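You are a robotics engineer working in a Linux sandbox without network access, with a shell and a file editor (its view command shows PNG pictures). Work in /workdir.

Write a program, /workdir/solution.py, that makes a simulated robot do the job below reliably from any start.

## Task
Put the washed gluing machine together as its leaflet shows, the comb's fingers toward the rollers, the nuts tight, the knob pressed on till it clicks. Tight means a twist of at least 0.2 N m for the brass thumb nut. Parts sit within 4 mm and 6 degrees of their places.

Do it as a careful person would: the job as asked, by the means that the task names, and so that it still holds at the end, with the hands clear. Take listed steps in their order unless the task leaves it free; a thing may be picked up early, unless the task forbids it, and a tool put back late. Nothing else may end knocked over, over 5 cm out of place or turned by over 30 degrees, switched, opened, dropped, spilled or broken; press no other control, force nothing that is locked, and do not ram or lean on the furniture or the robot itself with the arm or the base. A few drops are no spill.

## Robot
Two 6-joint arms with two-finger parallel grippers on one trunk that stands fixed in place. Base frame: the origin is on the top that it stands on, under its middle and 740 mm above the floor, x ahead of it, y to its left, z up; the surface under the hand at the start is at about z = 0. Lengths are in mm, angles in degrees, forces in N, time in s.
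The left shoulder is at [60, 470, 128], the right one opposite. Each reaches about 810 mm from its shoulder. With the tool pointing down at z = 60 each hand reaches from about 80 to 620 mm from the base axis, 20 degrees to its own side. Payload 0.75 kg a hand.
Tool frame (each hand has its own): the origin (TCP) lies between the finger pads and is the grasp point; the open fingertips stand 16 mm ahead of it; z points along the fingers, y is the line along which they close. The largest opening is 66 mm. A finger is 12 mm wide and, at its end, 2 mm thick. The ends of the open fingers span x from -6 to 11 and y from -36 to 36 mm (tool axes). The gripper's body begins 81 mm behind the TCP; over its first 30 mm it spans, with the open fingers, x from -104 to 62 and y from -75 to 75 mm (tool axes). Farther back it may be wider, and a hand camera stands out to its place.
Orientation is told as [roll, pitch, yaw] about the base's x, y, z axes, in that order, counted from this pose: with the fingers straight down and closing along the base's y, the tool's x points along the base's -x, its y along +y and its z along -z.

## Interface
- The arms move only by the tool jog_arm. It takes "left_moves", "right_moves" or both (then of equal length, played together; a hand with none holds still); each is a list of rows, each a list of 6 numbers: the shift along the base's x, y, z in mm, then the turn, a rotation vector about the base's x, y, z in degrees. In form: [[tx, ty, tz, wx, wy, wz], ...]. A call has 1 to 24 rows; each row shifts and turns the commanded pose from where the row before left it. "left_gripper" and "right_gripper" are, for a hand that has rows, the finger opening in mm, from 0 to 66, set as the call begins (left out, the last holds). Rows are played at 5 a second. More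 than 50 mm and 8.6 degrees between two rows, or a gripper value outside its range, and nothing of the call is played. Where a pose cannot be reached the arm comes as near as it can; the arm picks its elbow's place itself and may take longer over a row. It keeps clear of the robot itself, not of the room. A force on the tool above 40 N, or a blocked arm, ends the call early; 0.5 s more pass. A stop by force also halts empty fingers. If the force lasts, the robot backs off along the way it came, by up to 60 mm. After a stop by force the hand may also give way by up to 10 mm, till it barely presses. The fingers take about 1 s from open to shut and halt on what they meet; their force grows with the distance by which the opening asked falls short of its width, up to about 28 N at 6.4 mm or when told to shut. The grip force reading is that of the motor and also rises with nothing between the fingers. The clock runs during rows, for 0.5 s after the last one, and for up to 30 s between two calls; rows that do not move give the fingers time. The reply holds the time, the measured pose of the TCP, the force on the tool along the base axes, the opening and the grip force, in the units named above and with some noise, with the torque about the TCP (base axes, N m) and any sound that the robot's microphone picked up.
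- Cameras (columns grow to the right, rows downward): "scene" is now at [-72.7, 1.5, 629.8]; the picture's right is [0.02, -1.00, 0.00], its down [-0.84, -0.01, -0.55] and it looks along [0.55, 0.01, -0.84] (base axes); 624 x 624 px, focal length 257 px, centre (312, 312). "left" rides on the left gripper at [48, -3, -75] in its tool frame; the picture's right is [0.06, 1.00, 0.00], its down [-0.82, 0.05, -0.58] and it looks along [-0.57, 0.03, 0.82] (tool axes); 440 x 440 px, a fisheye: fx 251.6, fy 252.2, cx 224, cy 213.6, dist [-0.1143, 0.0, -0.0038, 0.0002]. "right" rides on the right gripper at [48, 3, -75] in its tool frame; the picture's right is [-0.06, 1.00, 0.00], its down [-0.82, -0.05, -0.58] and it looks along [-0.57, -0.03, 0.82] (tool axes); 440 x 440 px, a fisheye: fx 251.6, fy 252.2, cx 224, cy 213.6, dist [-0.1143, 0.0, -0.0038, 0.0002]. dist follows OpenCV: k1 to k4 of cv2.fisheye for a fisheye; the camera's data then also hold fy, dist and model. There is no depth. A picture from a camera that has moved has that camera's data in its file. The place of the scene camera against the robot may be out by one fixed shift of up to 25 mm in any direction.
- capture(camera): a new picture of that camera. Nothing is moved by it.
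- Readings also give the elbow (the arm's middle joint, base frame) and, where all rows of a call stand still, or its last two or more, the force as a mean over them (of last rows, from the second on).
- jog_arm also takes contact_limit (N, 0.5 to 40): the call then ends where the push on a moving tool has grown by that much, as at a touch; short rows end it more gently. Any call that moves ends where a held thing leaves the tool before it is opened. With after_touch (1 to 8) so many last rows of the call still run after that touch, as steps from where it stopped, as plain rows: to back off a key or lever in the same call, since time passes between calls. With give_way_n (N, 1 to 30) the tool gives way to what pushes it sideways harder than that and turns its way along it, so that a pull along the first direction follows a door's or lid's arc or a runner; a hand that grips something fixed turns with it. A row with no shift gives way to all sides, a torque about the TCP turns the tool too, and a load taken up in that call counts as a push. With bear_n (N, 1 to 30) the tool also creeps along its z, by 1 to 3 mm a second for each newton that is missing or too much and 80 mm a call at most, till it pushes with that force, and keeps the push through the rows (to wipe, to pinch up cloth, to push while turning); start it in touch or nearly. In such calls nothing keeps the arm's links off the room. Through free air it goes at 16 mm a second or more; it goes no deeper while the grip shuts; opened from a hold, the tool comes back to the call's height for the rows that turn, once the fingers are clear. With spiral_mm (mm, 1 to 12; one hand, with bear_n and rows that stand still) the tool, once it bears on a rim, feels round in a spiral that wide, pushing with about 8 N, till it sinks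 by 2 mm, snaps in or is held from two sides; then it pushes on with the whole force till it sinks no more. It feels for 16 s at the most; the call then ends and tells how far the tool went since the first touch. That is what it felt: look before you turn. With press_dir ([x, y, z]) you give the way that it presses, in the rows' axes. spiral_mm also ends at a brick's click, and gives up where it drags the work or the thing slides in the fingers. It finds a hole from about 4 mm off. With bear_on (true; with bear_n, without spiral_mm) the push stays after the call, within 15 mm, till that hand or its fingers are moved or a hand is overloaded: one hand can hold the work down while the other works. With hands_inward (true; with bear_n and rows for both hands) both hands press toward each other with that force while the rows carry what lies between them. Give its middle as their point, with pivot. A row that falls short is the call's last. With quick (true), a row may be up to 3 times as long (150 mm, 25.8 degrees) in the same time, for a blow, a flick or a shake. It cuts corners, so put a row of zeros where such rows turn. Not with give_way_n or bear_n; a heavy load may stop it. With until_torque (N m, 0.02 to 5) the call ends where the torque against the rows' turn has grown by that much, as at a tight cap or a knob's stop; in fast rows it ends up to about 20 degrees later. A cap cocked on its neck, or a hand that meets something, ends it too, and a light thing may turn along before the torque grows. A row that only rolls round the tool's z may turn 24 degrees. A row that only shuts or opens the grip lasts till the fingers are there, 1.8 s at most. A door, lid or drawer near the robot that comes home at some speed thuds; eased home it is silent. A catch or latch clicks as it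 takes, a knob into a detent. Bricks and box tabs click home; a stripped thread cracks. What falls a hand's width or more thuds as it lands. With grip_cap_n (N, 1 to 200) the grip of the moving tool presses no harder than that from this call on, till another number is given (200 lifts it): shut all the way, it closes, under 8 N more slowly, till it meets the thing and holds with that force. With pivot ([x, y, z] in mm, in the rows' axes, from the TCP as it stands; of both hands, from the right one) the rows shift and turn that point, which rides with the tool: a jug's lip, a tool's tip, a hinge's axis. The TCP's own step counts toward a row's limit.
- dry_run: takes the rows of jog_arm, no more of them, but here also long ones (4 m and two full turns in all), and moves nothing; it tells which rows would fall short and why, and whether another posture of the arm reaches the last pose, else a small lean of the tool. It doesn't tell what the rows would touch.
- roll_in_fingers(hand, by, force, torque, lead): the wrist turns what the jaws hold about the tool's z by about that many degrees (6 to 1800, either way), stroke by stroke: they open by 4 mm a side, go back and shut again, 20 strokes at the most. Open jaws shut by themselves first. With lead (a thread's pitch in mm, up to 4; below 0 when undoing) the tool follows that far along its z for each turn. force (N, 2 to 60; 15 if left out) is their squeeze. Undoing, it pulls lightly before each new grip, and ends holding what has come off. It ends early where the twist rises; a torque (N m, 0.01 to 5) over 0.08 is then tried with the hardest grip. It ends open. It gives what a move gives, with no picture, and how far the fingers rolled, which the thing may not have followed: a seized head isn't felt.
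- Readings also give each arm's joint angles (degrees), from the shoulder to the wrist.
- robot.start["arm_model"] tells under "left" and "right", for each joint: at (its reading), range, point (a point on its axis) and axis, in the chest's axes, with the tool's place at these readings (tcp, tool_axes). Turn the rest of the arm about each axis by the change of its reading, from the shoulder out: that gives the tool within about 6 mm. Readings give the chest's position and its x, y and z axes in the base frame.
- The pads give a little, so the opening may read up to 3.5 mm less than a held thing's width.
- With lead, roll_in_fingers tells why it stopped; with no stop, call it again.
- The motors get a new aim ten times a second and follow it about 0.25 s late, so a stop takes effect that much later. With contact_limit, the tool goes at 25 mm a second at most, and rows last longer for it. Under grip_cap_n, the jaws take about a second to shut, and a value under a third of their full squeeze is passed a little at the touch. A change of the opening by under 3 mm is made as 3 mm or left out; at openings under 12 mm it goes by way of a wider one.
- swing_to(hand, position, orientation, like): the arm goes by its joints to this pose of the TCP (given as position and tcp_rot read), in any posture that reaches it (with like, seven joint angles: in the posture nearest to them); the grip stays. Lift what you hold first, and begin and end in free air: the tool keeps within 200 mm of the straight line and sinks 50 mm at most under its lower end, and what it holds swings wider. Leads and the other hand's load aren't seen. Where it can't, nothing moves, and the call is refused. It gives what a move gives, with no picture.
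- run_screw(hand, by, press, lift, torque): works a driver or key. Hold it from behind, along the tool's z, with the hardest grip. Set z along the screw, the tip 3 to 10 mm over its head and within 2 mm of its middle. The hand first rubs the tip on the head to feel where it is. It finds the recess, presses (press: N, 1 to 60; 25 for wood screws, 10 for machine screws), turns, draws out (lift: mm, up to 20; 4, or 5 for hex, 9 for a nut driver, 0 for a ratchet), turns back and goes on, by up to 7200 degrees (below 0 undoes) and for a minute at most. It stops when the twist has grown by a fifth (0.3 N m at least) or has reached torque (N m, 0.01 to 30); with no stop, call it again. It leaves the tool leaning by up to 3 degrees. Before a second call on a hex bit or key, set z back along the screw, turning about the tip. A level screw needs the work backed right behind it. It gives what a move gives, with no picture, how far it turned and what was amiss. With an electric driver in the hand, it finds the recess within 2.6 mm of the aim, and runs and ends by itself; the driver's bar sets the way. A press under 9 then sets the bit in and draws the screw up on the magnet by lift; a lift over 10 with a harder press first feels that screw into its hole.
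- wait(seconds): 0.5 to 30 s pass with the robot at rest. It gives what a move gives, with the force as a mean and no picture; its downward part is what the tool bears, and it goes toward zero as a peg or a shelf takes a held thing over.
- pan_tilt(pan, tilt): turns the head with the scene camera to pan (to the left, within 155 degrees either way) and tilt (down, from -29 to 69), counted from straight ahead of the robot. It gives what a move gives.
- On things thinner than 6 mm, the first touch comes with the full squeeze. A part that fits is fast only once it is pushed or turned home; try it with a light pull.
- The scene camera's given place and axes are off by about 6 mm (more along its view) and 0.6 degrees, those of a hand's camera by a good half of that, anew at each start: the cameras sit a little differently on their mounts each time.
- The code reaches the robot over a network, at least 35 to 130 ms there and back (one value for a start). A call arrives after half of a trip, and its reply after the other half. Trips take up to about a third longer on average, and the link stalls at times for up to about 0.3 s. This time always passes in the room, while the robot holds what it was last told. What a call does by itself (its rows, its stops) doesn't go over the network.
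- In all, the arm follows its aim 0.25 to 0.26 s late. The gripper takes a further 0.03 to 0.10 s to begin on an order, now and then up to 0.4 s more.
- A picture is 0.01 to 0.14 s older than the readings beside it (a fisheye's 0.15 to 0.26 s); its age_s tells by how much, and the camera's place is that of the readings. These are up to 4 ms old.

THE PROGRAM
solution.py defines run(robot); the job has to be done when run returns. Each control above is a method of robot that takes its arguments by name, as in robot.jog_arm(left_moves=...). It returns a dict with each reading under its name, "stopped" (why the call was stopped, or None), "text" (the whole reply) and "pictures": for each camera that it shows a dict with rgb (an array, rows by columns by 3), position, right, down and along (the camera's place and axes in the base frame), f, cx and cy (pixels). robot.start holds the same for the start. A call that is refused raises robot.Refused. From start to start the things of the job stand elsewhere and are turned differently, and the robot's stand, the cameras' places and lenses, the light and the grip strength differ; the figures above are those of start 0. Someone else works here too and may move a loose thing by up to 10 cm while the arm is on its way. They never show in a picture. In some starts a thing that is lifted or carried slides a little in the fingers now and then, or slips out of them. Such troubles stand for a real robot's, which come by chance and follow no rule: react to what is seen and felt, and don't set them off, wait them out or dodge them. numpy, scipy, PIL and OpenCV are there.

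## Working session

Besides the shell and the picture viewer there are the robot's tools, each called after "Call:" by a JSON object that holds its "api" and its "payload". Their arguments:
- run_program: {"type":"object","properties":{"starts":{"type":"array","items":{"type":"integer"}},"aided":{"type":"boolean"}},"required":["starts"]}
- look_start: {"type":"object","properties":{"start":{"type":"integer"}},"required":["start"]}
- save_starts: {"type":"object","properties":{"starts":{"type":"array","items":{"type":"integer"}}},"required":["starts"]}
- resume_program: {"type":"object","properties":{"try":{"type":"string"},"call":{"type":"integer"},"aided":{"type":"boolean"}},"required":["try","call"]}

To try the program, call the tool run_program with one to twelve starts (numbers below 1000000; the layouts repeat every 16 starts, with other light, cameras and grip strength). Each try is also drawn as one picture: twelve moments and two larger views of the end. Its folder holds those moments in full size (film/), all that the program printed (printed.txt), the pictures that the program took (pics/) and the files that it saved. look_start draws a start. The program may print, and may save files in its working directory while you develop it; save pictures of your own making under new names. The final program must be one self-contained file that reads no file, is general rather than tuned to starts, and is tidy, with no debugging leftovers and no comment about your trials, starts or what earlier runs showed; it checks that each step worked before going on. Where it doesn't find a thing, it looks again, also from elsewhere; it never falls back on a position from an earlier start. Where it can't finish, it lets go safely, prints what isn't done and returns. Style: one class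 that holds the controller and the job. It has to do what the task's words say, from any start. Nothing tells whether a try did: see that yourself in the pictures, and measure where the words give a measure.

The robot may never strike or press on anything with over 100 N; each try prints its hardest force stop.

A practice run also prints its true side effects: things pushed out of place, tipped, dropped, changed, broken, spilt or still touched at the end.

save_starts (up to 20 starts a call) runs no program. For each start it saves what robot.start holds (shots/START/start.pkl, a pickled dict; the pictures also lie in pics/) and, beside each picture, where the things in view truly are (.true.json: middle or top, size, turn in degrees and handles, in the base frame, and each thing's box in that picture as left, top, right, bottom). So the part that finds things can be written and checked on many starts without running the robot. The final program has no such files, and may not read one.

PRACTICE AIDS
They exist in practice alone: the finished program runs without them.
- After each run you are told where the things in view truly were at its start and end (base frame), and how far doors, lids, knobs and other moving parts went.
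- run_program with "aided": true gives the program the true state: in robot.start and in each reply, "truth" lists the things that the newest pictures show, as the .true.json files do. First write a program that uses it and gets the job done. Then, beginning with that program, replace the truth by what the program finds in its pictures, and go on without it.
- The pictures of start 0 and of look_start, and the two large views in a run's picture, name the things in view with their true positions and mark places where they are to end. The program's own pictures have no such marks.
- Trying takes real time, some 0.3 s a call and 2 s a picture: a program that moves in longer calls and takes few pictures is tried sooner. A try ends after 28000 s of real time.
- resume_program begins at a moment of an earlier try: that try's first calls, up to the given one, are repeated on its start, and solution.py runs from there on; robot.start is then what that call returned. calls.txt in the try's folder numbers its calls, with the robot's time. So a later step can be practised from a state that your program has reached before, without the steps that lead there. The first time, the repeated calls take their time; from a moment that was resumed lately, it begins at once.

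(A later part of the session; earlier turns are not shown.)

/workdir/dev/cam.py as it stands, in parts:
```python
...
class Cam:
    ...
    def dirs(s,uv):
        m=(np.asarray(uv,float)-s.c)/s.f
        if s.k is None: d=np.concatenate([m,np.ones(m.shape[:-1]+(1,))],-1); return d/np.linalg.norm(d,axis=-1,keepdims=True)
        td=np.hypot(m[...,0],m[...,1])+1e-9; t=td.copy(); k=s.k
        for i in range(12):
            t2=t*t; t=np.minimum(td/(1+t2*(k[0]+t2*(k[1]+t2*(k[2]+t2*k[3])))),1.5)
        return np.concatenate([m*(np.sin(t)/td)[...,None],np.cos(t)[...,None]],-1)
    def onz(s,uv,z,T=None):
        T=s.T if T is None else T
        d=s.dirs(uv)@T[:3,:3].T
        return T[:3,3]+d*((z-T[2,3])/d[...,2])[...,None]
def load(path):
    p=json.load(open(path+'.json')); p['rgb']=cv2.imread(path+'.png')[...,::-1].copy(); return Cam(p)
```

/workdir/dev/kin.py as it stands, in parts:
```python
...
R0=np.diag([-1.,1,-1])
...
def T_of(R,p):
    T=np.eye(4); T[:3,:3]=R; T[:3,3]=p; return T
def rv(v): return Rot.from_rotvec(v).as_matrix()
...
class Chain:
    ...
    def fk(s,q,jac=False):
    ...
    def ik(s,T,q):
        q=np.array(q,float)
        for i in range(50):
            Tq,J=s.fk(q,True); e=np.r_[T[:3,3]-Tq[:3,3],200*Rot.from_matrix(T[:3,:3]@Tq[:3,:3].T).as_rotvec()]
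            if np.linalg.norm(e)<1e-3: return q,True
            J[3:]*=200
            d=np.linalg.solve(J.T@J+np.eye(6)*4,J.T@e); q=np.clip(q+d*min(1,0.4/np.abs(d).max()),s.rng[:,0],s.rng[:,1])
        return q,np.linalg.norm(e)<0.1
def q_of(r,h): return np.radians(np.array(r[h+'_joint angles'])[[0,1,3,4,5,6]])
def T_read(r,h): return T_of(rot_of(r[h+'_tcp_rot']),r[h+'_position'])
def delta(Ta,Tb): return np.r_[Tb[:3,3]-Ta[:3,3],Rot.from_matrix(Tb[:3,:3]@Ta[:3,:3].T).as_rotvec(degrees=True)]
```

```bash
cd /workdir/dev && cat > bot.py <<'EOF'
import pickle, time
from cam import *
def Rz(a): return rv([0,0,np.radians(a)])
def Ry(a): return rv([0,np.radians(a),0])
def Rx(a): return rv([np.radians(a),0,0])
def tool(p,yaw=0,pitch=0,roll=0): return T_of(Rz(yaw)@Ry(pitch)@Rx(roll)@R0,p)
class Bot:
    def __init__(s,robot):
        s.rb=robot; s.r=st=robot.start
        am=st.get('arm_model') or pickle.load(open('/workdir/shots/0/start.pkl','rb'))['arm_model']
        s.ch={h:Chain(am[h],np.array([0,0,128.])) for h in ('left','right')}
        s.cmd={h:T_read(st,h) for h in s.ch}; s.log=[]
    def solve(s,h,T):
        w=T[:3,3]-200*T[:3,2]; sg=1 if h=='right' else -1
        az=np.arctan2(w[1]+470*sg,w[0]-60); best=None
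        yaw=np.arctan2(-T[0,1],T[1,1]); q7=(az-yaw+np.pi)%(2*np.pi)-np.pi
        q,ok=s.ch[h].ik(T,[az*sg,0.3,1.4,0,1.2,np.clip(q7*sg,-3,3)])
        return q,ok and q[2]>0.3 and abs(q[3])<1.6 and q[4]>0.15
    def jog(s,h,rows,**kw):
        s.r=s.rb.jog_arm(**{h+'_moves':[list(map(float,r)) for r in rows]},**kw)
        if s.r['stopped']: print('STOP',s.r['stopped'])
        return s.r
    def go(s,h,T,grip=None,still=2):
        qa,_=s.ch[h].ik(s.cmd[h],q_of(s.r,h)); qb,ok=s.solve(h,T)
        if not ok: print('unreachable',h,T[:3,3]); return False
        Ta=s.cmd[h]; n=int(max(np.linalg.norm(T[:3,3]-Ta[:3,3])/35,np.degrees(np.abs(qb-qa)).max()/7))+1
        while True:
            Ts=[Ta]
            for i in range(1,n+1):
                M=s.ch[h].fk(qa+(qb-qa)*i/n); M[2,3]=max(M[2,3],Ta[2,3]+(T[2,3]-Ta[2,3])*i/n); Ts.append(M)
            Ts[-1]=T
            rows=[delta(a,b) for a,b in zip(Ts,Ts[1:])]
            if max(np.linalg.norm(r[3:]) for r in rows)<8.4 and max(np.linalg.norm(r[:3]) for r in rows)<48: break
            n+=1
        rows+=[np.zeros(6)]*still
        for i in range(0,len(rows),24): s.jog(h,rows[i:i+24],**({h+'_gripper':grip} if grip is not None else {}))
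        s.cmd[h]=T; return True
    def cap(s,c,tag=''):
        r=s.rb.capture(camera=c); s.log.append(dict(cam=c,pic=r['pictures'][c],r={k:v for k,v in s.r.items() if k not in('pictures','arm_model')},tag=tag,truth=r.get('truth'))); return Cam(r['pictures'][c])
    def save(s): pickle.dump(s.log,open('log.pkl','wb'))
EOF
cd /workdir && cat > solution.py <<'EOF'
import sys
sys.path.insert(0,'/workdir/dev')
from bot import *
def run(robot):
    b=Bot(robot); cx,cy=313,-46
    b.go('left',tool([330,400,260])); b.cap('scene')
    for h,sg in (('right',-1),('left',1)):
        V=[]
        for (x,y,yaw,p) in [(0,95,0,0),(40,95,0,20),(-60,95,0,-25),(-40,30,0,0),(30,30,0,15),(-60,-30,0,-25),(0,0,45,0),(0,0,90,0),(0,-20,90,-25),(-20,60,90,15),(0,130,90,0),(0,160,90,-20),(40,140,120,0),(-50,140,45,-10),(-50,40,-30,0),(0,20,-60,0),(0,20,-90,0),(0,60,-90,15),(0,120,-90,25),(0,95,150,0),(-30,95,165,15),(0,20,140,0)]:
            T=tool([cx+x,cy+sg*y,190],-sg*yaw,p)
            if b.go(h,T): b.cap(h,f'{x},{y},{yaw},{p}')
        b.go(h,tool([330,400*sg,260]))
    # look at the other gripper
    b.go('right',tool([300,-130,250])); b.go('left',tool([300,40,270],-90,-30)); b.cap('left','grip')
    b.go('right',tool([300,-130,250],-70),grip=20); b.cap('left','grip');b.cap('right','20')
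    b.go('right',tool([300,-130,250],70),grip=0); b.cap('left','grip');b.cap('right','0')
    b.cap('scene')
    b.save()
EOF
```

```text
(no output)
```

Call:
{"api": "run_program", "payload": {"starts": [4], "aided": true}}

```text
start 4: the program ran to its end; ended at 124 s after 86 calls; force stops 0; side effects: none; picture: runs/004_start4/film.png
truly, at the start (base frame, mm): glue pan middle [451.0, -44.0, 14.0], turned 95.0 degrees; bronze half bearing middle [167.0, -90.0, 8.0], turned -143.0 degrees; white spacer block middle [312.0, -285.0, 21.0], turned 158.0 degrees; bronze half bearing middle [119.0, -324.0, 8.0], turned -130.0 degrees; black cap bar middle [445.0, -175.0, 6.0], turned -67.0 degrees; bronze half bearing middle [164.0, -226.0, 8.0], turned -60.0 degrees; white spacer block middle [254.0, -517.0, 21.0], turned -1.0 degrees; bronze half bearing middle [278.0, -350.0, 8.0], turned -125.0 degrees; black cap bar middle [476.0, -349.0, 6.0], turned 105.0 degrees; brass glue roller middle [159.0, 262.0, 38.0], turned 178.0 degrees; rubber feed roller middle [228.0, 267.0, 28.0], turned 178.0 degrees; steel metering roller middle [288.0, 264.0, 27.0], turned 178.0 degrees; pick-off comb middle [498.0, 275.0, 11.0], turned 89.0 degrees; brass thumb nut middle [378.0, -384.0, 7.0], turned -1.0 degrees; brass thumb nut middle [208.0, -543.0, 7.0], turned -2.0 degrees; brass thumb nut middle [333.0, -384.0, 7.0], turned -77.0 degrees
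truly, at the end (base frame, mm): glue pan middle [451.0, -44.0, 14.0], turned 95.0 degrees; bronze half bearing middle [167.0, -90.0, 8.0], turned -143.0 degrees; white spacer block middle [312.0, -285.0, 21.0], turned 158.0 degrees; bronze half bearing middle [119.0, -324.0, 8.0], turned -130.0 degrees; black cap bar middle [445.0, -175.0, 6.0], turned -67.0 degrees; bronze half bearing middle [164.0, -226.0, 8.0], turned -60.0 degrees; white spacer block middle [254.0, -517.0, 21.0], turned -1.0 degrees; bronze half bearing middle [278.0, -350.0, 8.0], turned -125.0 degrees; black cap bar middle [476.0, -349.0, 6.0], turned 105.0 degrees; brass glue roller middle [159.0, 262.0, 38.0], turned 178.0 degrees; rubber feed roller middle [228.0, 267.0, 28.0], turned 178.0 degrees; steel metering roller middle [288.0, 264.0, 27.0], turned 178.0 degrees; pick-off comb middle [498.0, 275.0, 11.0], turned 89.0 degrees; brass thumb nut middle [378.0, -384.0, 7.0], turned -1.0 degrees; brass thumb nut middle [208.0, -543.0, 7.0], turned -2.0 degrees; brass thumb nut middle [333.0, -384.0, 7.0], turned -77.0 degrees
unreachable left [353.  49. 190.]
unreachable left [343. -16. 190.]
unreachable left [253. -76. 190.]
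unreachable left [313. -46. 190.]
unreachable left [313. -46. 190.]
unreachable left [293.  14. 190.]
unreachable left [313. -26. 190.]
unreachable left [313. -26. 190.]
unreachable left [313. -26. 190.]
```

```bash
cd /workdir/dev && cat > mont.py <<'EOF'
import sys,pickle,numpy as np,cv2
def mont(ims,cols,path,labels=None):
    h=max(i.shape[0] for i in ims); w=max(i.shape[1] for i in ims); rows=(len(ims)+cols-1)//cols
    W=np.zeros((rows*h,cols*w,3),np.uint8)
    for k,im in enumerate(ims):
        im=np.ascontiguousarray(im)
        if labels: cv2.putText(im,str(labels[k]),(4,14),0,0.45,(255,255,0),1,cv2.LINE_AA)
        W[(k//cols)*h:(k//cols)*h+im.shape[0],(k%cols)*w:(k%cols)*w+im.shape[1]]=im
    cv2.imwrite(path,W[...,::-1])
if __name__=='__main__':
    L=pickle.load(open(sys.argv[1],'rb')); idx=eval(sys.argv[2]); sc=float(sys.argv[3]); cols=int(sys.argv[4])
    ims=[cv2.resize(L[i]['pic']['rgb'],(int(440*sc),)*2,interpolation=cv2.INTER_CUBIC if sc>1 else cv2.INTER_AREA) for i in idx]
    mont(ims,cols,'/tmp/a.png',[f"{i} {L[i]['cam'][0]} {L[i]['tag']}" for i in idx])
EOF
cd /workdir; python3 dev/mont.py runs/004_start4/log.pkl "range(1,17)" 1 4
```

```text
(no output)
```

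View /tmp/a.png

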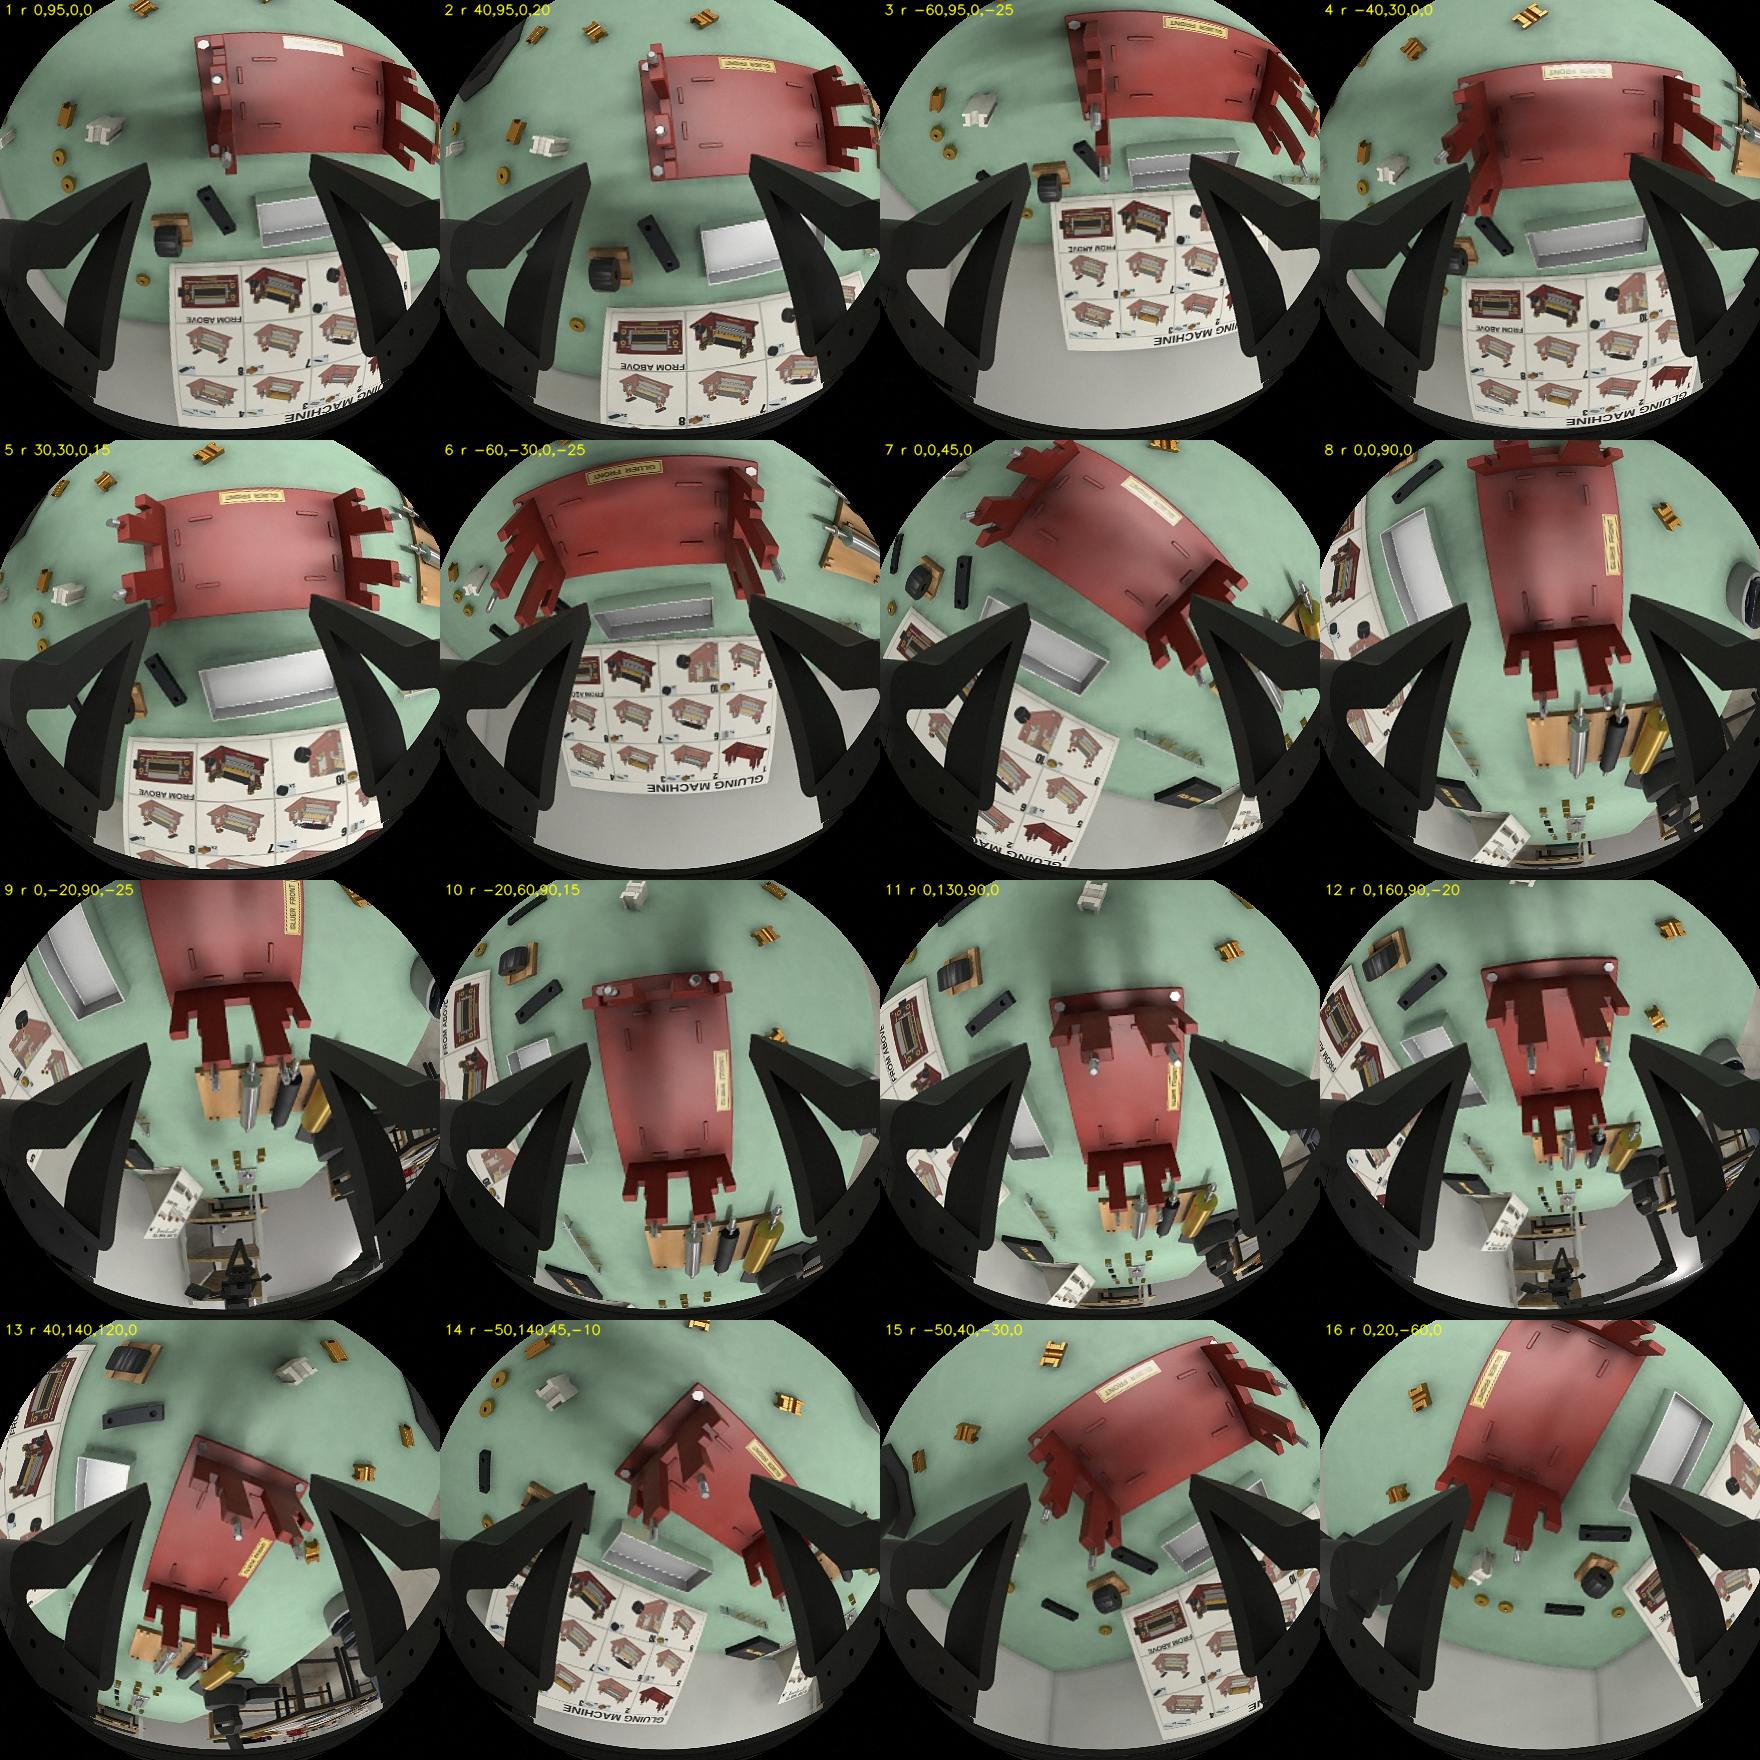

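```bash
cd /workdir; python3 -c "
import pickle,sys,cv2; sys.path.insert(0,'dev')
from mont import mont
L=pickle.load(open('runs/004_start4/log.pkl','rb')); print(len(L))
n=len(L)
ims=[cv2.resize(L[i]['pic']['rgb'][::-1,::-1],(600,600),interpolation=cv2.INTER_CUBIC) for i in range(n-6,n-1)]
ims.append(cv2.resize(L[-1]['pic']['rgb'][80:330,200:450],(600,600),interpolation=cv2.INTER_CUBIC))
mont(ims,3,'/tmp/a.png')
"
```

```text
42
```

View /tmp/a.png

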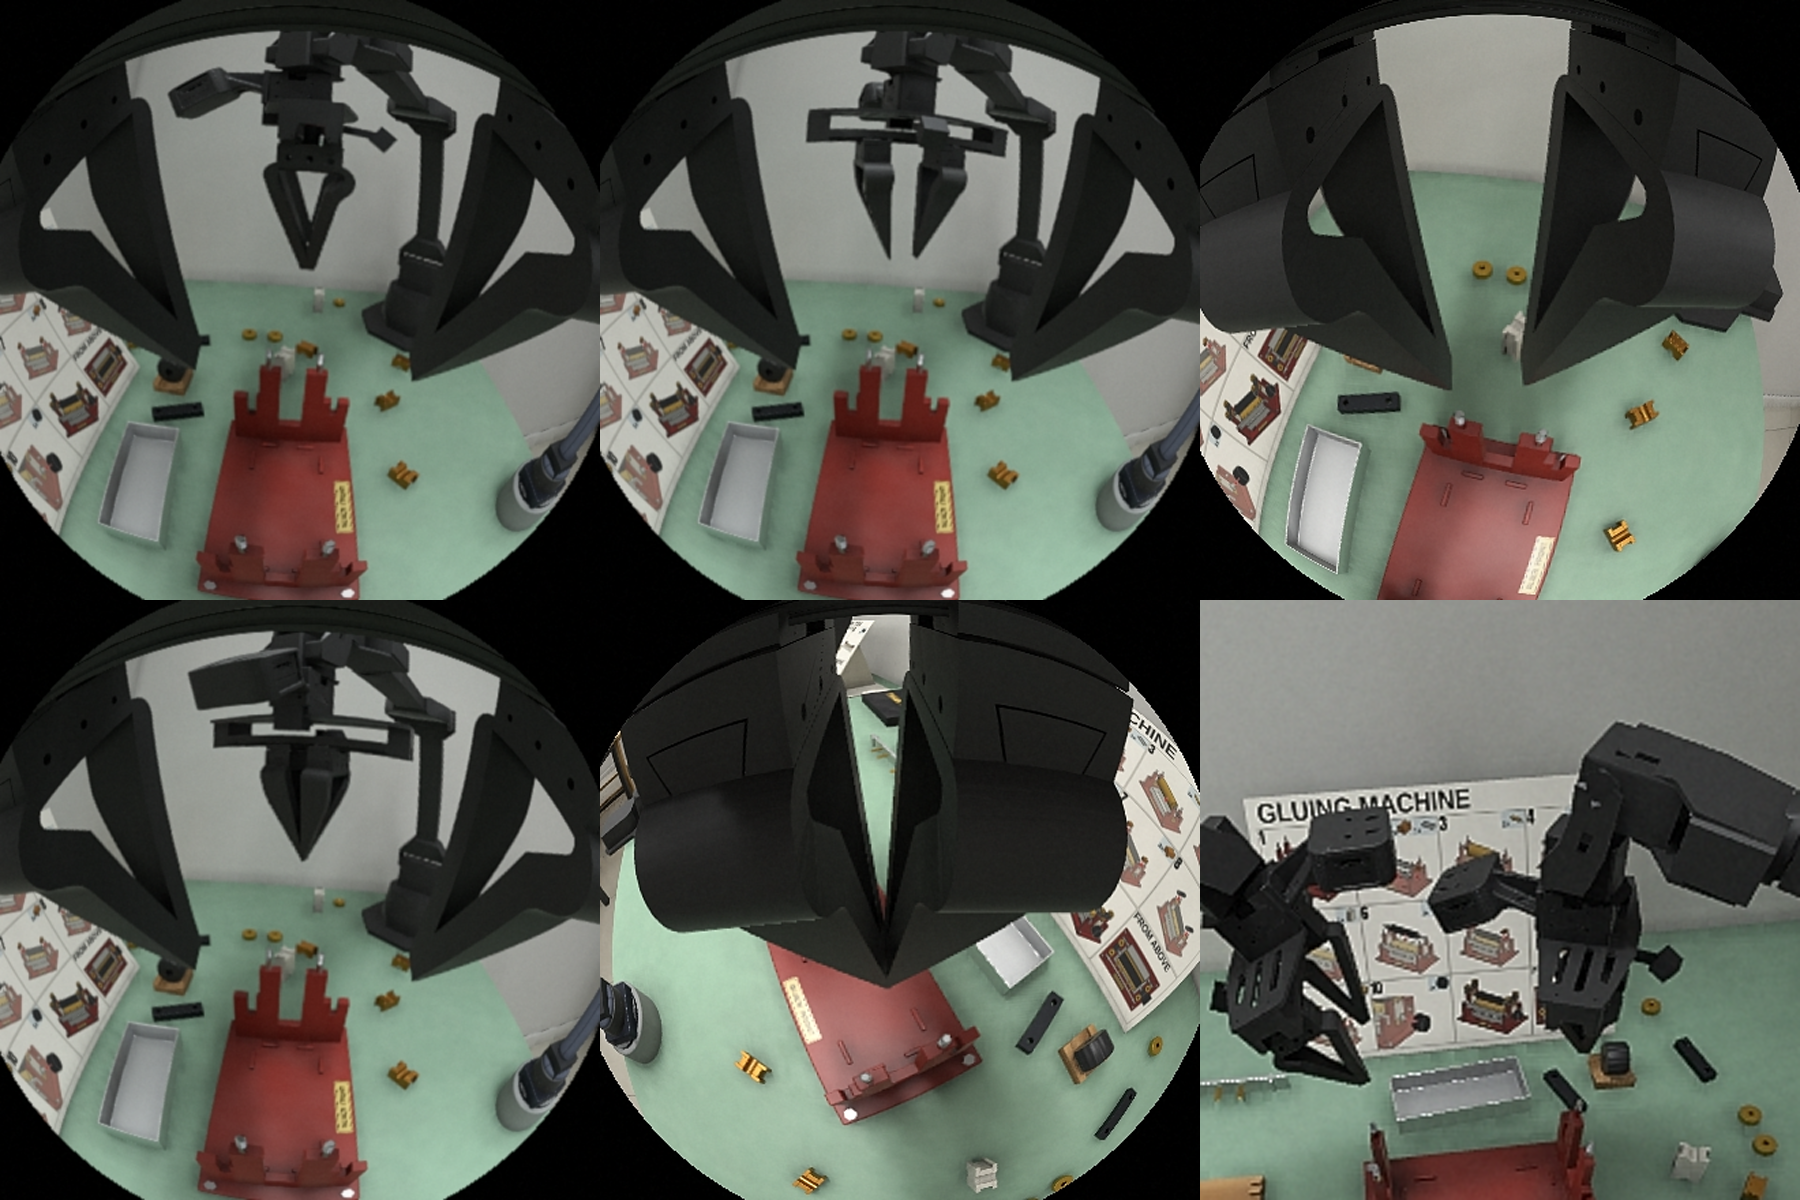

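```bash
cd /workdir; python3 -c "
import pickle,sys,cv2; sys.path.insert(0,'dev')
from cam import *
np.set_printoptions(precision=1,suppress=True,linewidth=170,floatmode='fixed')
L=pickle.load(open('runs/004_start4/log.pkl','rb'))
def tri(obs):
    A=np.zeros((3,3));b=np.zeros(3)
    for i,u,v in obs:
        c=Cam(L[i]['pic']); d=c.T[:3,:3]@c.dirs([u,v]); M=np.eye(3)-np.outer(d,d); A+=M; b+=M@c.T[:3,3]
    return np.linalg.solve(A,b)
# right plate stud tops
print(tri([(1,217,79),(2,213,55),(4,130,95),(5,112,84),(7,85,77)]))
print(tri([(1,227,157),(2,220,131),(4,119,157),(5,123,140),(6,52,165),(11,213,191),(13,237,213)]))
print(tri([(5,406,137),(6,342,138),(8,222,273),(9,215,208)]))
print(tri([(1,203,44),(11,295,116),(12,290,87),(14,258,75)]))
for i in (1,11,14): print(Cam(L[i]['pic']).onz({1:(203,44),11:(295,116),14:(258,75)}[i],10))
"
```

```text
[ 274.8 -136.3  149.1]
[ 308.7 -148.0  114.1]
[315.6  93.5  92.3]
[ 233.4 -162.9    4.5]
[ 234.7 -162.1   10.0]
[ 233.5 -166.0   10.0]
[ 232.6 -163.1   10.0]
```

```bash
cd /workdir; python3 -c "
import cv2,numpy as np
for s in range(16):
    o=[]
    for c in ('left','right'):
        g=cv2.imread(f'shots/{s}/pics/000_{c}.png').astype(np.float32).mean(2)
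        R=g[330:390,70:130]; d=np.abs(np.diff(R,axis=1)).max(1); a=np.percentile(R,95,axis=1)-np.percentile(R,5,axis=1)
        n=(g[340:380,180:260]-cv2.GaussianBlur(g,(0,0),2)[340:380,180:260]).std()
        o+= [c,round(float(np.median(d/a)),2),round(float(n),1),int(g[340:380,180:260].mean())]
    print(s,*o)
"
cat > solution.py <<'EOF'
import sys
sys.path.insert(0,'/workdir/dev')
from bot import *
def run(robot):
    b=Bot(robot); h='right'
    b.go('left',tool([330,400,260]))
    def views(tag,V,zs=200):
        first=True
        for p,yaw,pitch in V:
            T=tool(p,yaw,pitch)
            if not b.solve(h,T)[1]: print('no',tag,p,yaw,pitch); continue
            if first: b.go(h,tool([p[0],p[1],zs],yaw,pitch),still=0); first=False
            b.go(h,T); b.cap(h,f'{tag} {yaw},{pitch}')
        T=b.cmd[h].copy(); T[2,3]=zs; b.go(h,T,still=0)
    views('out',[([303,-200,z],yaw,p) for z,yaw,p in((150,90,-20),(120,90,-45),(85,90,-45),(85,70,-35),(85,110,-35))])
    views('in',[([303,-5,z],yaw,p) for z,yaw,p in((170,90,-20),(140,90,-30),(110,90,-30))])
    views('in2',[([303,-85,z],yaw,p) for z,yaw,p in((170,-90,0),(130,-90,-10),(90,-90,-10))])
    views('top',[([303+x,-143,180],yaw,p) for x,yaw,p in((-40,0,-20),(0,0,10),(30,0,30),(0,90,25),(0,60,20))])
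    views('front',[([195,-143,z],yaw,p) for z,yaw,p in((130,0,-35),(100,15,-40))])
    def around(tag,c,top,yaws,pitches=(25,-25)):
        V=[]
        for yaw in yaws:
            for p in pitches:
                d=Rz(yaw)@[1,0,0]; off=(-20 if p<0 else 12)
                V.append((np.r_[c,top+42]+d*off,yaw,p))
            pitches=pitches[::-1]
        views(tag,V,150)
    around('brgU',[164,-226],16,[-60,30,75])
    around('brgD',[278,-350],16,[-35,10,55],(25,-15))
    around('spacer',[312,-285],42,[-22,25,68])
    around('cap',[445,-175],25,[-20,23,113],(20,-15))
    around('nut',[378,-384],13,[0,60])
    around('knob',[470,-245],60,[-85,-45,0,45,90],(10,-25))
    around('pan',[451,-60],28,[0,45,90],(10,-10))
    b.save()
EOF
```

```text
0 left 0.67 1.4 177 right 0.38 0.6 164
1 left 0.38 18.1 195 right 0.42 9.9 205
2 left 0.44 17.0 141 right 0.48 9.2 165
3 left 0.55 1.9 209 right 0.36 8.3 217
4 left 0.43 15.7 156 right 0.65 5.2 144
5 left 0.36 16.5 171 right 0.36 3.8 151
6 left 0.29 14.2 194 right 0.39 9.6 165
7 left 0.44 1.3 182 right 0.57 1.1 178
8 left 0.43 30.1 220 right 0.35 8.2 206
9 left 0.33 1.1 186 right 0.41 4.6 174
10 left 0.44 0.8 158 right 0.49 3.2 168
11 left 0.38 1.4 137 right 0.39 1.1 166
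12 left 0.47 1.9 155 right 0.54 2.6 143
13 left 0.32 13.7 179 right 0.61 10.2 169
14 left 0.45 0.9 157 right 0.51 0.7 168
15 left 0.47 19.5 177 right 0.54 12.9 180
```

Call:
{"api": "run_program", "payload": {"starts": [4]}}

```text
start 4: the program ran to its end; ended at 200 s after 144 calls; force stops 2, the hardest at 64 N; side effects: none; picture: runs/005_start4/film.png
truly, at the start (base frame, mm): glue pan middle [451.0, -44.0, 14.0], turned 95.0 degrees; bronze half bearing middle [167.0, -90.0, 8.0], turned -143.0 degrees; white spacer block middle [312.0, -285.0, 21.0], turned 158.0 degrees; bronze half bearing middle [119.0, -324.0, 8.0], turned -130.0 degrees; black cap bar middle [445.0, -175.0, 6.0], turned -67.0 degrees; bronze half bearing middle [164.0, -226.0, 8.0], turned -60.0 degrees; white spacer block middle [254.0, -517.0, 21.0], turned -1.0 degrees; bronze half bearing middle [278.0, -350.0, 8.0], turned -125.0 degrees; black cap bar middle [476.0, -349.0, 6.0], turned 105.0 degrees; brass glue roller middle [159.0, 262.0, 38.0], turned 178.0 degrees; rubber feed roller middle [228.0, 267.0, 28.0], turned 178.0 degrees; steel metering roller middle [288.0, 264.0, 27.0], turned 178.0 degrees; pick-off comb middle [498.0, 275.0, 11.0], turned 89.0 degrees; brass thumb nut middle [378.0, -384.0, 7.0], turned -1.0 degrees; brass thumb nut middle [208.0, -543.0, 7.0], turned -2.0 degrees; brass thumb nut middle [333.0, -384.0, 7.0], turned -77.0 degrees
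truly, at the end (base frame, mm): glue pan middle [446.0, -94.0, 14.0], turned 125.0 degrees; bronze half bearing middle [167.0, -90.0, 8.0], turned -143.0 degrees; white spacer block middle [297.0, -295.0, 21.0], turned 145.0 degrees; bronze half bearing middle [119.0, -324.0, 8.0], turned -130.0 degrees; black cap bar middle [447.0, -192.0, 6.0], turned -78.0 degrees; bronze half bearing middle [164.0, -226.0, 8.0], turned -60.0 degrees; white spacer block middle [254.0, -517.0, 21.0], turned -1.0 degrees; bronze half bearing middle [276.0, -352.0, 8.0], turned -124.0 degrees; black cap bar middle [476.0, -349.0, 6.0], turned 105.0 degrees; brass glue roller middle [159.0, 262.0, 38.0], turned 178.0 degrees; rubber feed roller middle [228.0, 267.0, 28.0], turned 178.0 degrees; steel metering roller middle [288.0, 264.0, 27.0], turned 178.0 degrees; pick-off comb middle [498.0, 275.0, 11.0], turned 89.0 degrees; brass thumb nut middle [378.0, -384.0, 7.0], turned -1.0 degrees; brass thumb nut middle [208.0, -543.0, 7.0], turned -2.0 degrees; brass thumb nut middle [339.0, -403.0, 7.0], turned -55.0 degrees
STOP stopped in row 10 (right hand): the force on the tool passed its limit at 64 N (the readings are from after the stop); the commanded pose is now the measured one
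STOP stopped in row 10 (right hand): the arm was blocked (upper arm on something outside); the commanded pose is now the measured one
STOP stopped in row 3 (right hand): the arm was blocked (upper arm on something outside); the commanded pose is now the measured one
STOP stopped in row 4 (right hand): the force on the tool passed its limit at 51 N (the readings are from after the stop); the commanded pose is now the measured one
no pan [463. -60.  70.] 0 10
no pan [459.48528137 -51.51471863  70.        ] 45 10
no pan [451. -48.  70.] 90 10
```

```bash
cd /workdir; grep -n -i -v "capture$" runs/005_start4/calls.txt | grep -v "jog_arm$" | head; python3 -c "
import pickle
L=pickle.load(open('runs/005_start4/log.pkl','rb'))
for i,l in enumerate(L): print(i,l['tag'],l['r']['right_position'],l['r']['right_tcp_rot'],l['r']['right_elbow'],l['r']['stopped'] and l['r']['stopped'][:70])
" | cut -c1-170; python3 dev/mont.py runs/005_start4/log.pkl "range(0,16)" 1 4
```

```text
0 out 90,-20 [302.6, -202.0, 156.2] [0.9, -20.4, 89.5] [83.2, -451.9, 432.9] None
1 out 90,-45 [301.6, -200.2, 122.3] [1.0, -45.4, 89.9] [86.0, -457.0, 432.9] None
2 out 90,-45 [301.7, -200.4, 89.8] [0.7, -45.6, 90.1] [105.9, -445.8, 430.0] None
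3 out 70,-35 [302.5, -201.5, 84.5] [1.5, -35.0, 69.7] [80.1, -453.9, 433.2] None
4 out 110,-35 [297.6, -201.9, 85.0] [1.8, -35.6, 109.5] [131.0, -430.1, 423.0] None
5 in 90,-20 [306.1, -6.6, 171.7] [0.9, -20.3, 89.5] [148.8, -328.1, 384.0] None
6 in 90,-30 [302.6, -5.2, 128.2] [1.9, -28.7, 89.7] [148.1, -339.0, 390.1] None
7 in 90,-30 [302.8, -4.9, 110.3] [1.1, -30.3, 89.9] [148.9, -338.2, 388.9] None
8 in2 -90,0 [304.2, -85.5, 170.8] [0.2, -1.3, -89.8] [144.9, -334.9, 389.1] None
9 in2 -90,-10 [303.0, -89.2, 127.5] [-0.1, -11.8, -89.8] [155.0, -305.0, 367.9] None
10 in2 -90,-10 [304.4, -87.0, 92.4] [0.3, -11.2, -89.9] [157.9, -300.0, 362.9] None
11 top 0,-20 [263.7, -143.1, 181.0] [-0.5, -20.4, 0.3] [83.0, -414.0, 428.0] None
12 top 0,10 [300.7, -145.4, 179.3] [-0.4, 9.6, -0.3] [141.9, -372.9, 405.9] None
13 top 0,30 [331.7, -145.0, 178.0] [-0.8, 29.8, -0.9] [205.9, -342.0, 364.0] None
14 top 90,25 [305.5, -141.9, 172.9] [1.8, 25.6, 90.0] [156.1, -312.0, 371.0] None
15 top 60,20 [303.3, -140.4, 172.9] [1.1, 21.0, 60.8] [166.1, -323.0, 374.0] None
16 front 0,-35 [196.2, -143.8, 133.7] [0.1, -35.4, 0.0] [63.9, -413.1, 429.1] None
17 front 15,-40 [196.1, -144.9, 98.1] [-1.3, -40.0, 16.0] [62.2, -417.1, 429.1] None
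18 brgU -60,25 [169.8, -236.5, 61.9] [0.6, 23.9, -60.1] [51.0, -479.1, 434.0] None
19 brgU -60,-25 [153.4, -212.9, 58.9] [-0.4, -26.4, -59.8] [75.1, -372.8, 417.9] None
20 brgU 30,-25 [147.3, -237.3, 60.1] [0.2, -25.1, 29.2] [56.9, -511.1, 431.0] None
21 brgU 30,25 [161.3, -235.1, 69.6] [-5.1, 19.0, 27.1] [93.0, -409.0, 425.9] stopped in row 10 (right hand): the force on the tool passed its limit
22 brgU 75,25 [154.8, -232.5, 67.4] [-4.7, 18.6, 71.7] [81.9, -402.0, 425.1] None
23 brgU 75,-25 [143.7, -260.4, 64.2] [-1.5, -28.8, 72.0] [16.0, -578.1, 411.1] stopped in row 10 (right hand): the arm was blocked (upper arm on some
24 brgD -35,25 [278.7, -365.3, 18.6] [-3.5, 22.8, -37.7] [147.2, -450.1, 420.9] stopped in row 4 (right hand): the force on the tool passed its limit 
25 brgD -35,-15 [254.2, -346.8, 21.4] [-1.7, -17.4, -37.1] [73.0, -456.1, 433.0] None
26 brgD 10,-15 [251.1, -361.1, 20.9] [-1.6, -17.2, 7.8] [33.0, -490.8, 432.1] None
27 brgD 10,25 [278.9, -356.7, 20.9] [-3.1, 22.8, 7.4] [158.8, -425.1, 414.1] None
28 brgD 55,25 [276.5, -348.3, 19.1] [-2.3, 23.2, 51.8] [147.0, -407.1, 414.0] None
29 brgD 55,-15 [258.7, -373.2, 21.0] [-0.3, -17.0, 52.7] [28.1, -480.0, 432.0] None
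30 spacer -22,25 [316.6, -298.0, 47.5] [-3.1, 22.1, -24.9] [169.0, -419.9, 409.1] None
31 spacer -22,-25 [286.7, -286.8, 44.3] [-1.7, -27.6, -24.5] [88.9, -425.1, 429.1] None
32 spacer 25,-25 [285.9, -300.8, 46.3] [-0.8, -27.1, 22.3] [46.9, -483.0, 433.0] None
33 spacer 25,25 [311.9, -288.0, 45.7] [-2.8, 23.1, 22.5] [177.0, -389.1, 399.1] None
34 spacer 68,25 [309.7, -281.9, 42.3] [-1.8, 23.4, 65.2] [160.2, -374.9, 400.9] None
35 spacer 68,-25 [296.1, -309.9, 45.5] [0.1, -27.2, 65.2] [59.1, -469.9, 434.1] None
36 cap -20,20 [449.8, -188.0, 31.1] [-2.9, 17.5, -22.8] [264.9, -348.1, 319.1] None
37 cap -20,-15 [419.5, -178.3, 21.3] [-2.4, -17.3, -22.1] [190.9, -333.0, 368.0] None
38 cap 23,-15 [417.5, -190.3, 20.2] [-1.7, -16.4, 20.9] [180.0, -365.1, 389.1] None
39 cap 23,20 [445.2, -178.8, 24.9] [-3.2, 18.4, 20.2] [267.2, -318.0, 294.0] None
40 cap 113,20 [432.2, -174.6, 16.5] [-0.7, 17.7, 110.2] [218.0, -311.1, 336.0] None
41 cap 113,-15 [439.8, -196.8, 20.7] [0.7, -17.5, 110.6] [235.0, -375.8, 360.9] None
42 nut 0,25 [384.1, -389.3, 19.7] [-2.9, 22.4, -2.5] [225.0, -434.0, 383.1] None
43 nut 0,-25 [353.0, -394.5, 18.9] [-0.8, -27.6, -2.9] [90.1, -458.1, 432.2] None
44 nut 60,-25 [357.2, -413.1, 20.1] [0.0, -27.5, 56.0] [115.0, -474.0, 429.0] None
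45 nut 60,25 [372.8, -383.7, 17.5] [-1.9, 22.8, 58.1] [198.2, -407.8, 393.9] None
46 knob -85,10 [464.6, -263.5, 65.2] [-2.6, 6.9, -87.1] [221.0, -399.0, 378.0] None
47 knob -85,-25 [458.4, -235.3, 59.7] [-2.0, -28.5, -86.7] [238.9, -322.0, 326.0] None
48 knob -45,-25 [448.2, -241.2, 54.3] [-2.5, -27.6, -47.4] [196.0, -345.9, 371.9] None
49 knob -45,10 [468.6, -262.3, 60.1] [-3.2, 7.2, -47.6] [237.9, -389.0, 363.0] None
50 knob 0,10 [472.1, -255.0, 60.1] [-2.4, 8.4, -2.9] [246.9, -375.9, 350.9] None
51 knob 0,-25 [443.1, -254.2, 56.7] [-1.5, -26.5, -2.2] [159.2, -395.0, 406.8] None
52 knob 45,-25 [447.2, -265.9, 57.0] [-0.3, -26.4, 42.2] [160.1, -425.0, 413.0] None
53 knob 45,10 [468.1, -246.2, 59.3] [-1.8, 8.2, 43.0] [238.9, -364.9, 353.0] None
54 knob 90,10 [461.8, -242.3, 53.6] [-0.2, 7.9, 87.5] [227.1, -364.0, 360.9] None
55 knob 90,-25 [461.7, -272.9, 54.8] [1.3, -27.0, 86.7] [213.9, -428.7, 389.1] None
56 pan 0,-10 [424.6, -67.2, 42.5] [-1.6, -13.0, -1.8] [203.8, -285.7, 326.1] None
57 pan 45,-10 [430.1, -80.1, 31.0] [-1.4, -12.6, 42.3] [207.7, -308.9, 342.1] None
58 pan 90,-10 [461.2, -100.4, 32.8] [-1.9, -13.2, 84.0] [234.1, -325.0, 333.0] None
```

View /tmp/a.png

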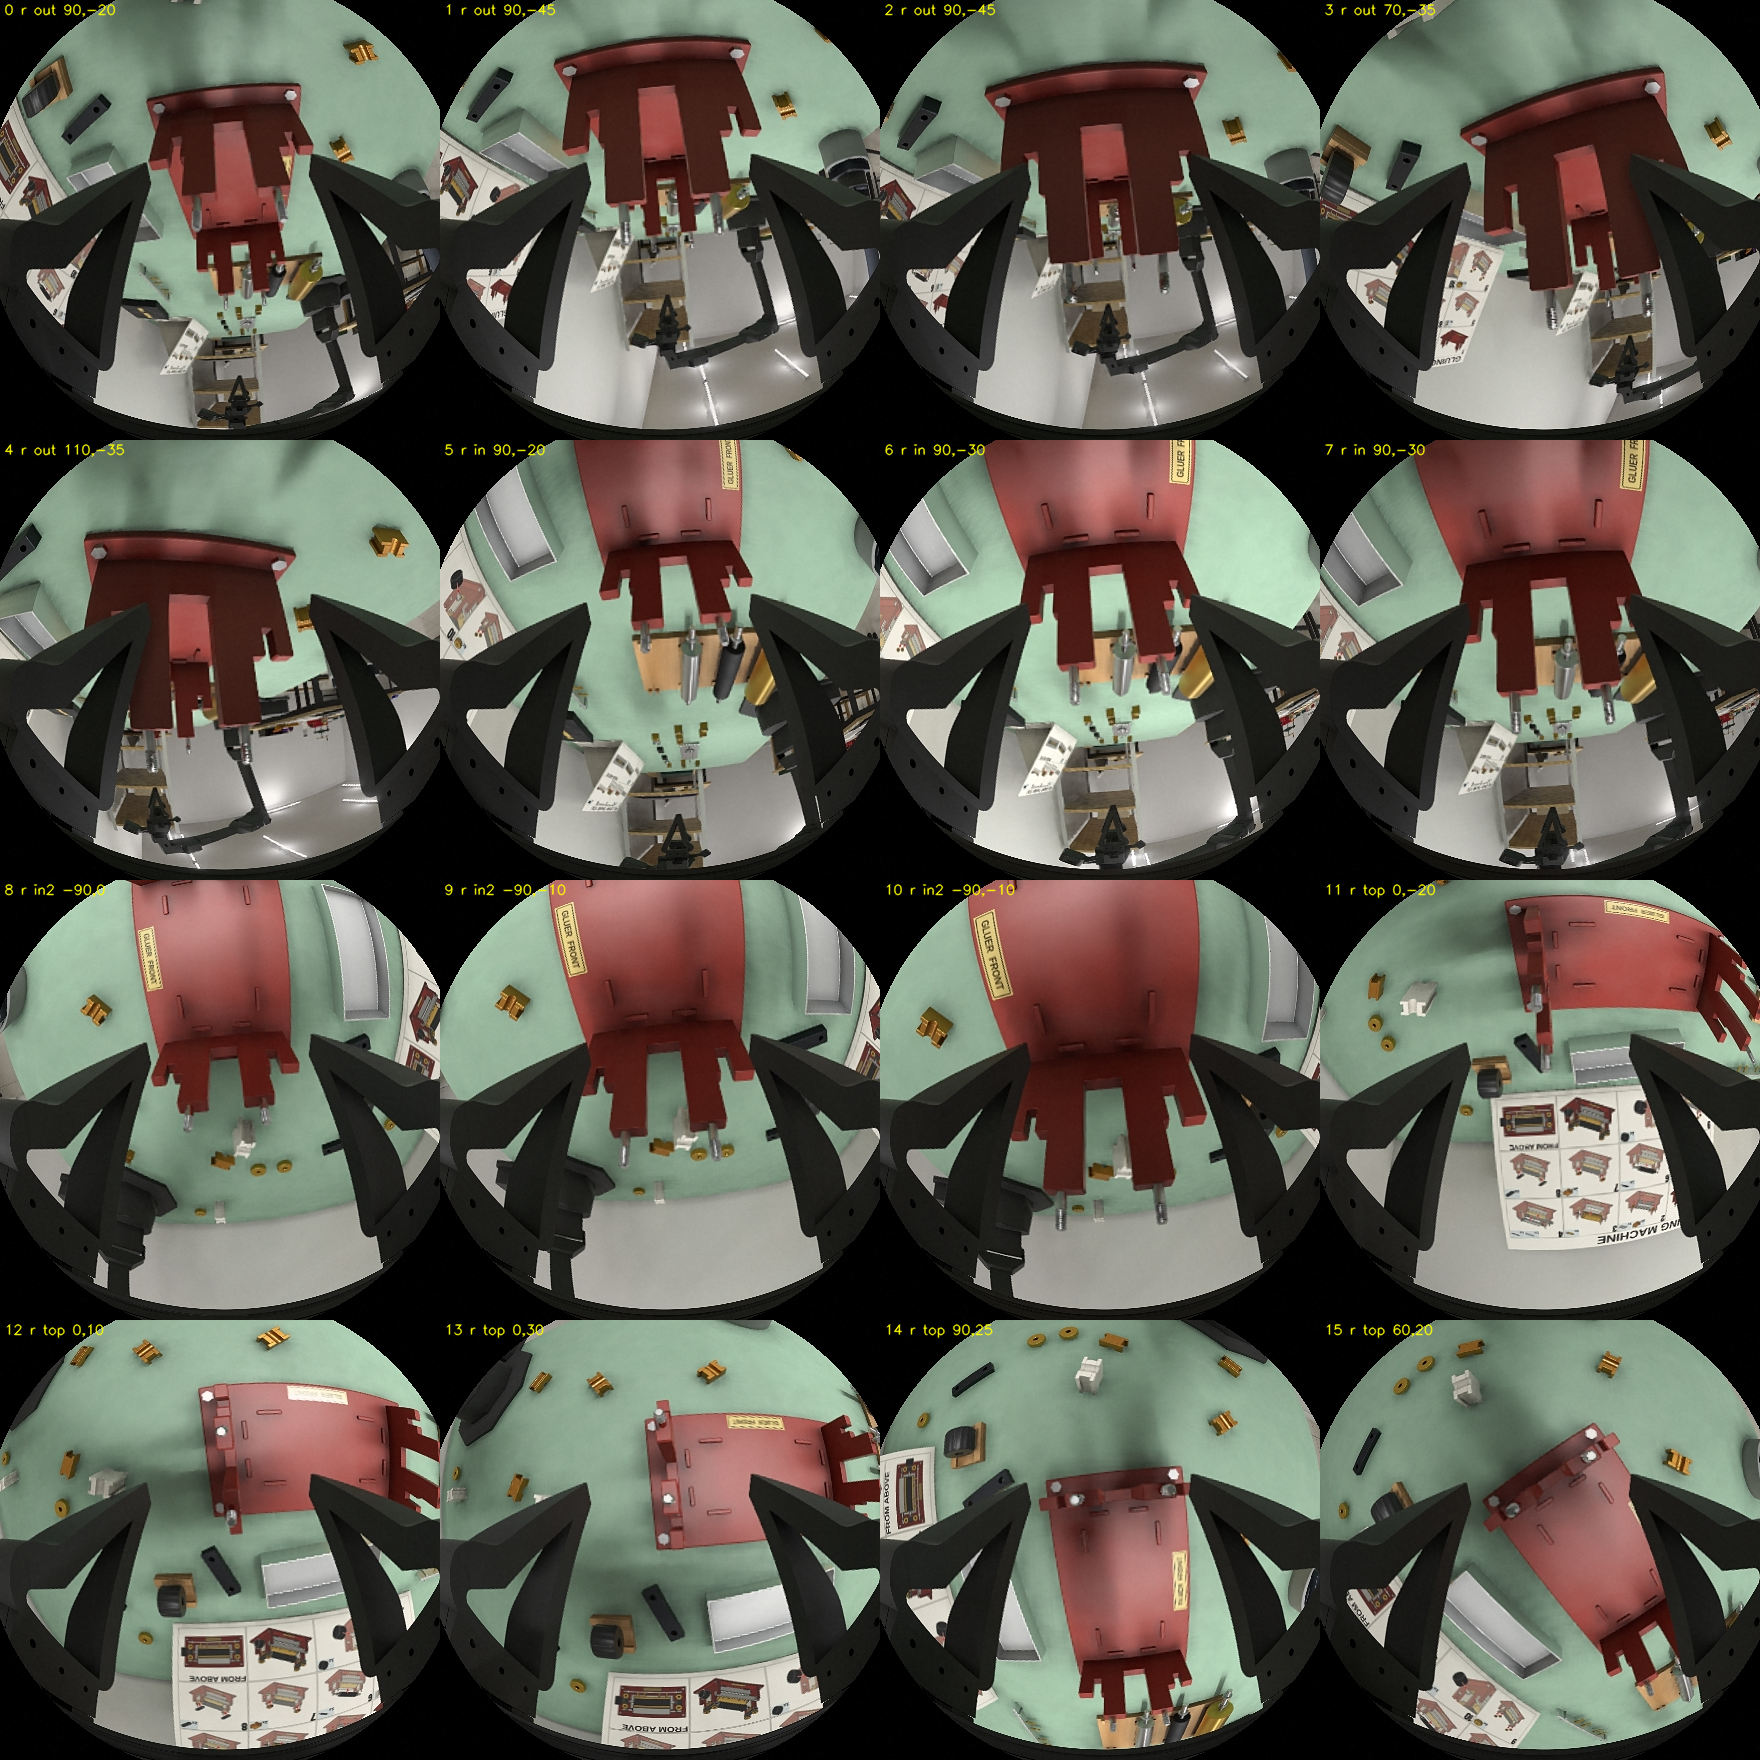

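```bash
cd /workdir; python3 -c "
import pickle,sys,cv2; sys.path.insert(0,'dev')
from mont import mont
L=pickle.load(open('runs/005_start4/log.pkl','rb'))
idx=[18,19,20,21,24,25,27,28,30,31,32,34,35,36,37,40,42,43,46,47,48,50,51,52,53,54,55,56]
ims=[cv2.resize(L[i]['pic']['rgb'][100:260,145:315][::-1,::-1],None,fx=1.65,fy=1.65,interpolation=cv2.INTER_CUBIC) for i in idx]
mont(ims,7,'/tmp/a.png',idx)
"
```

```text
(no output)
```

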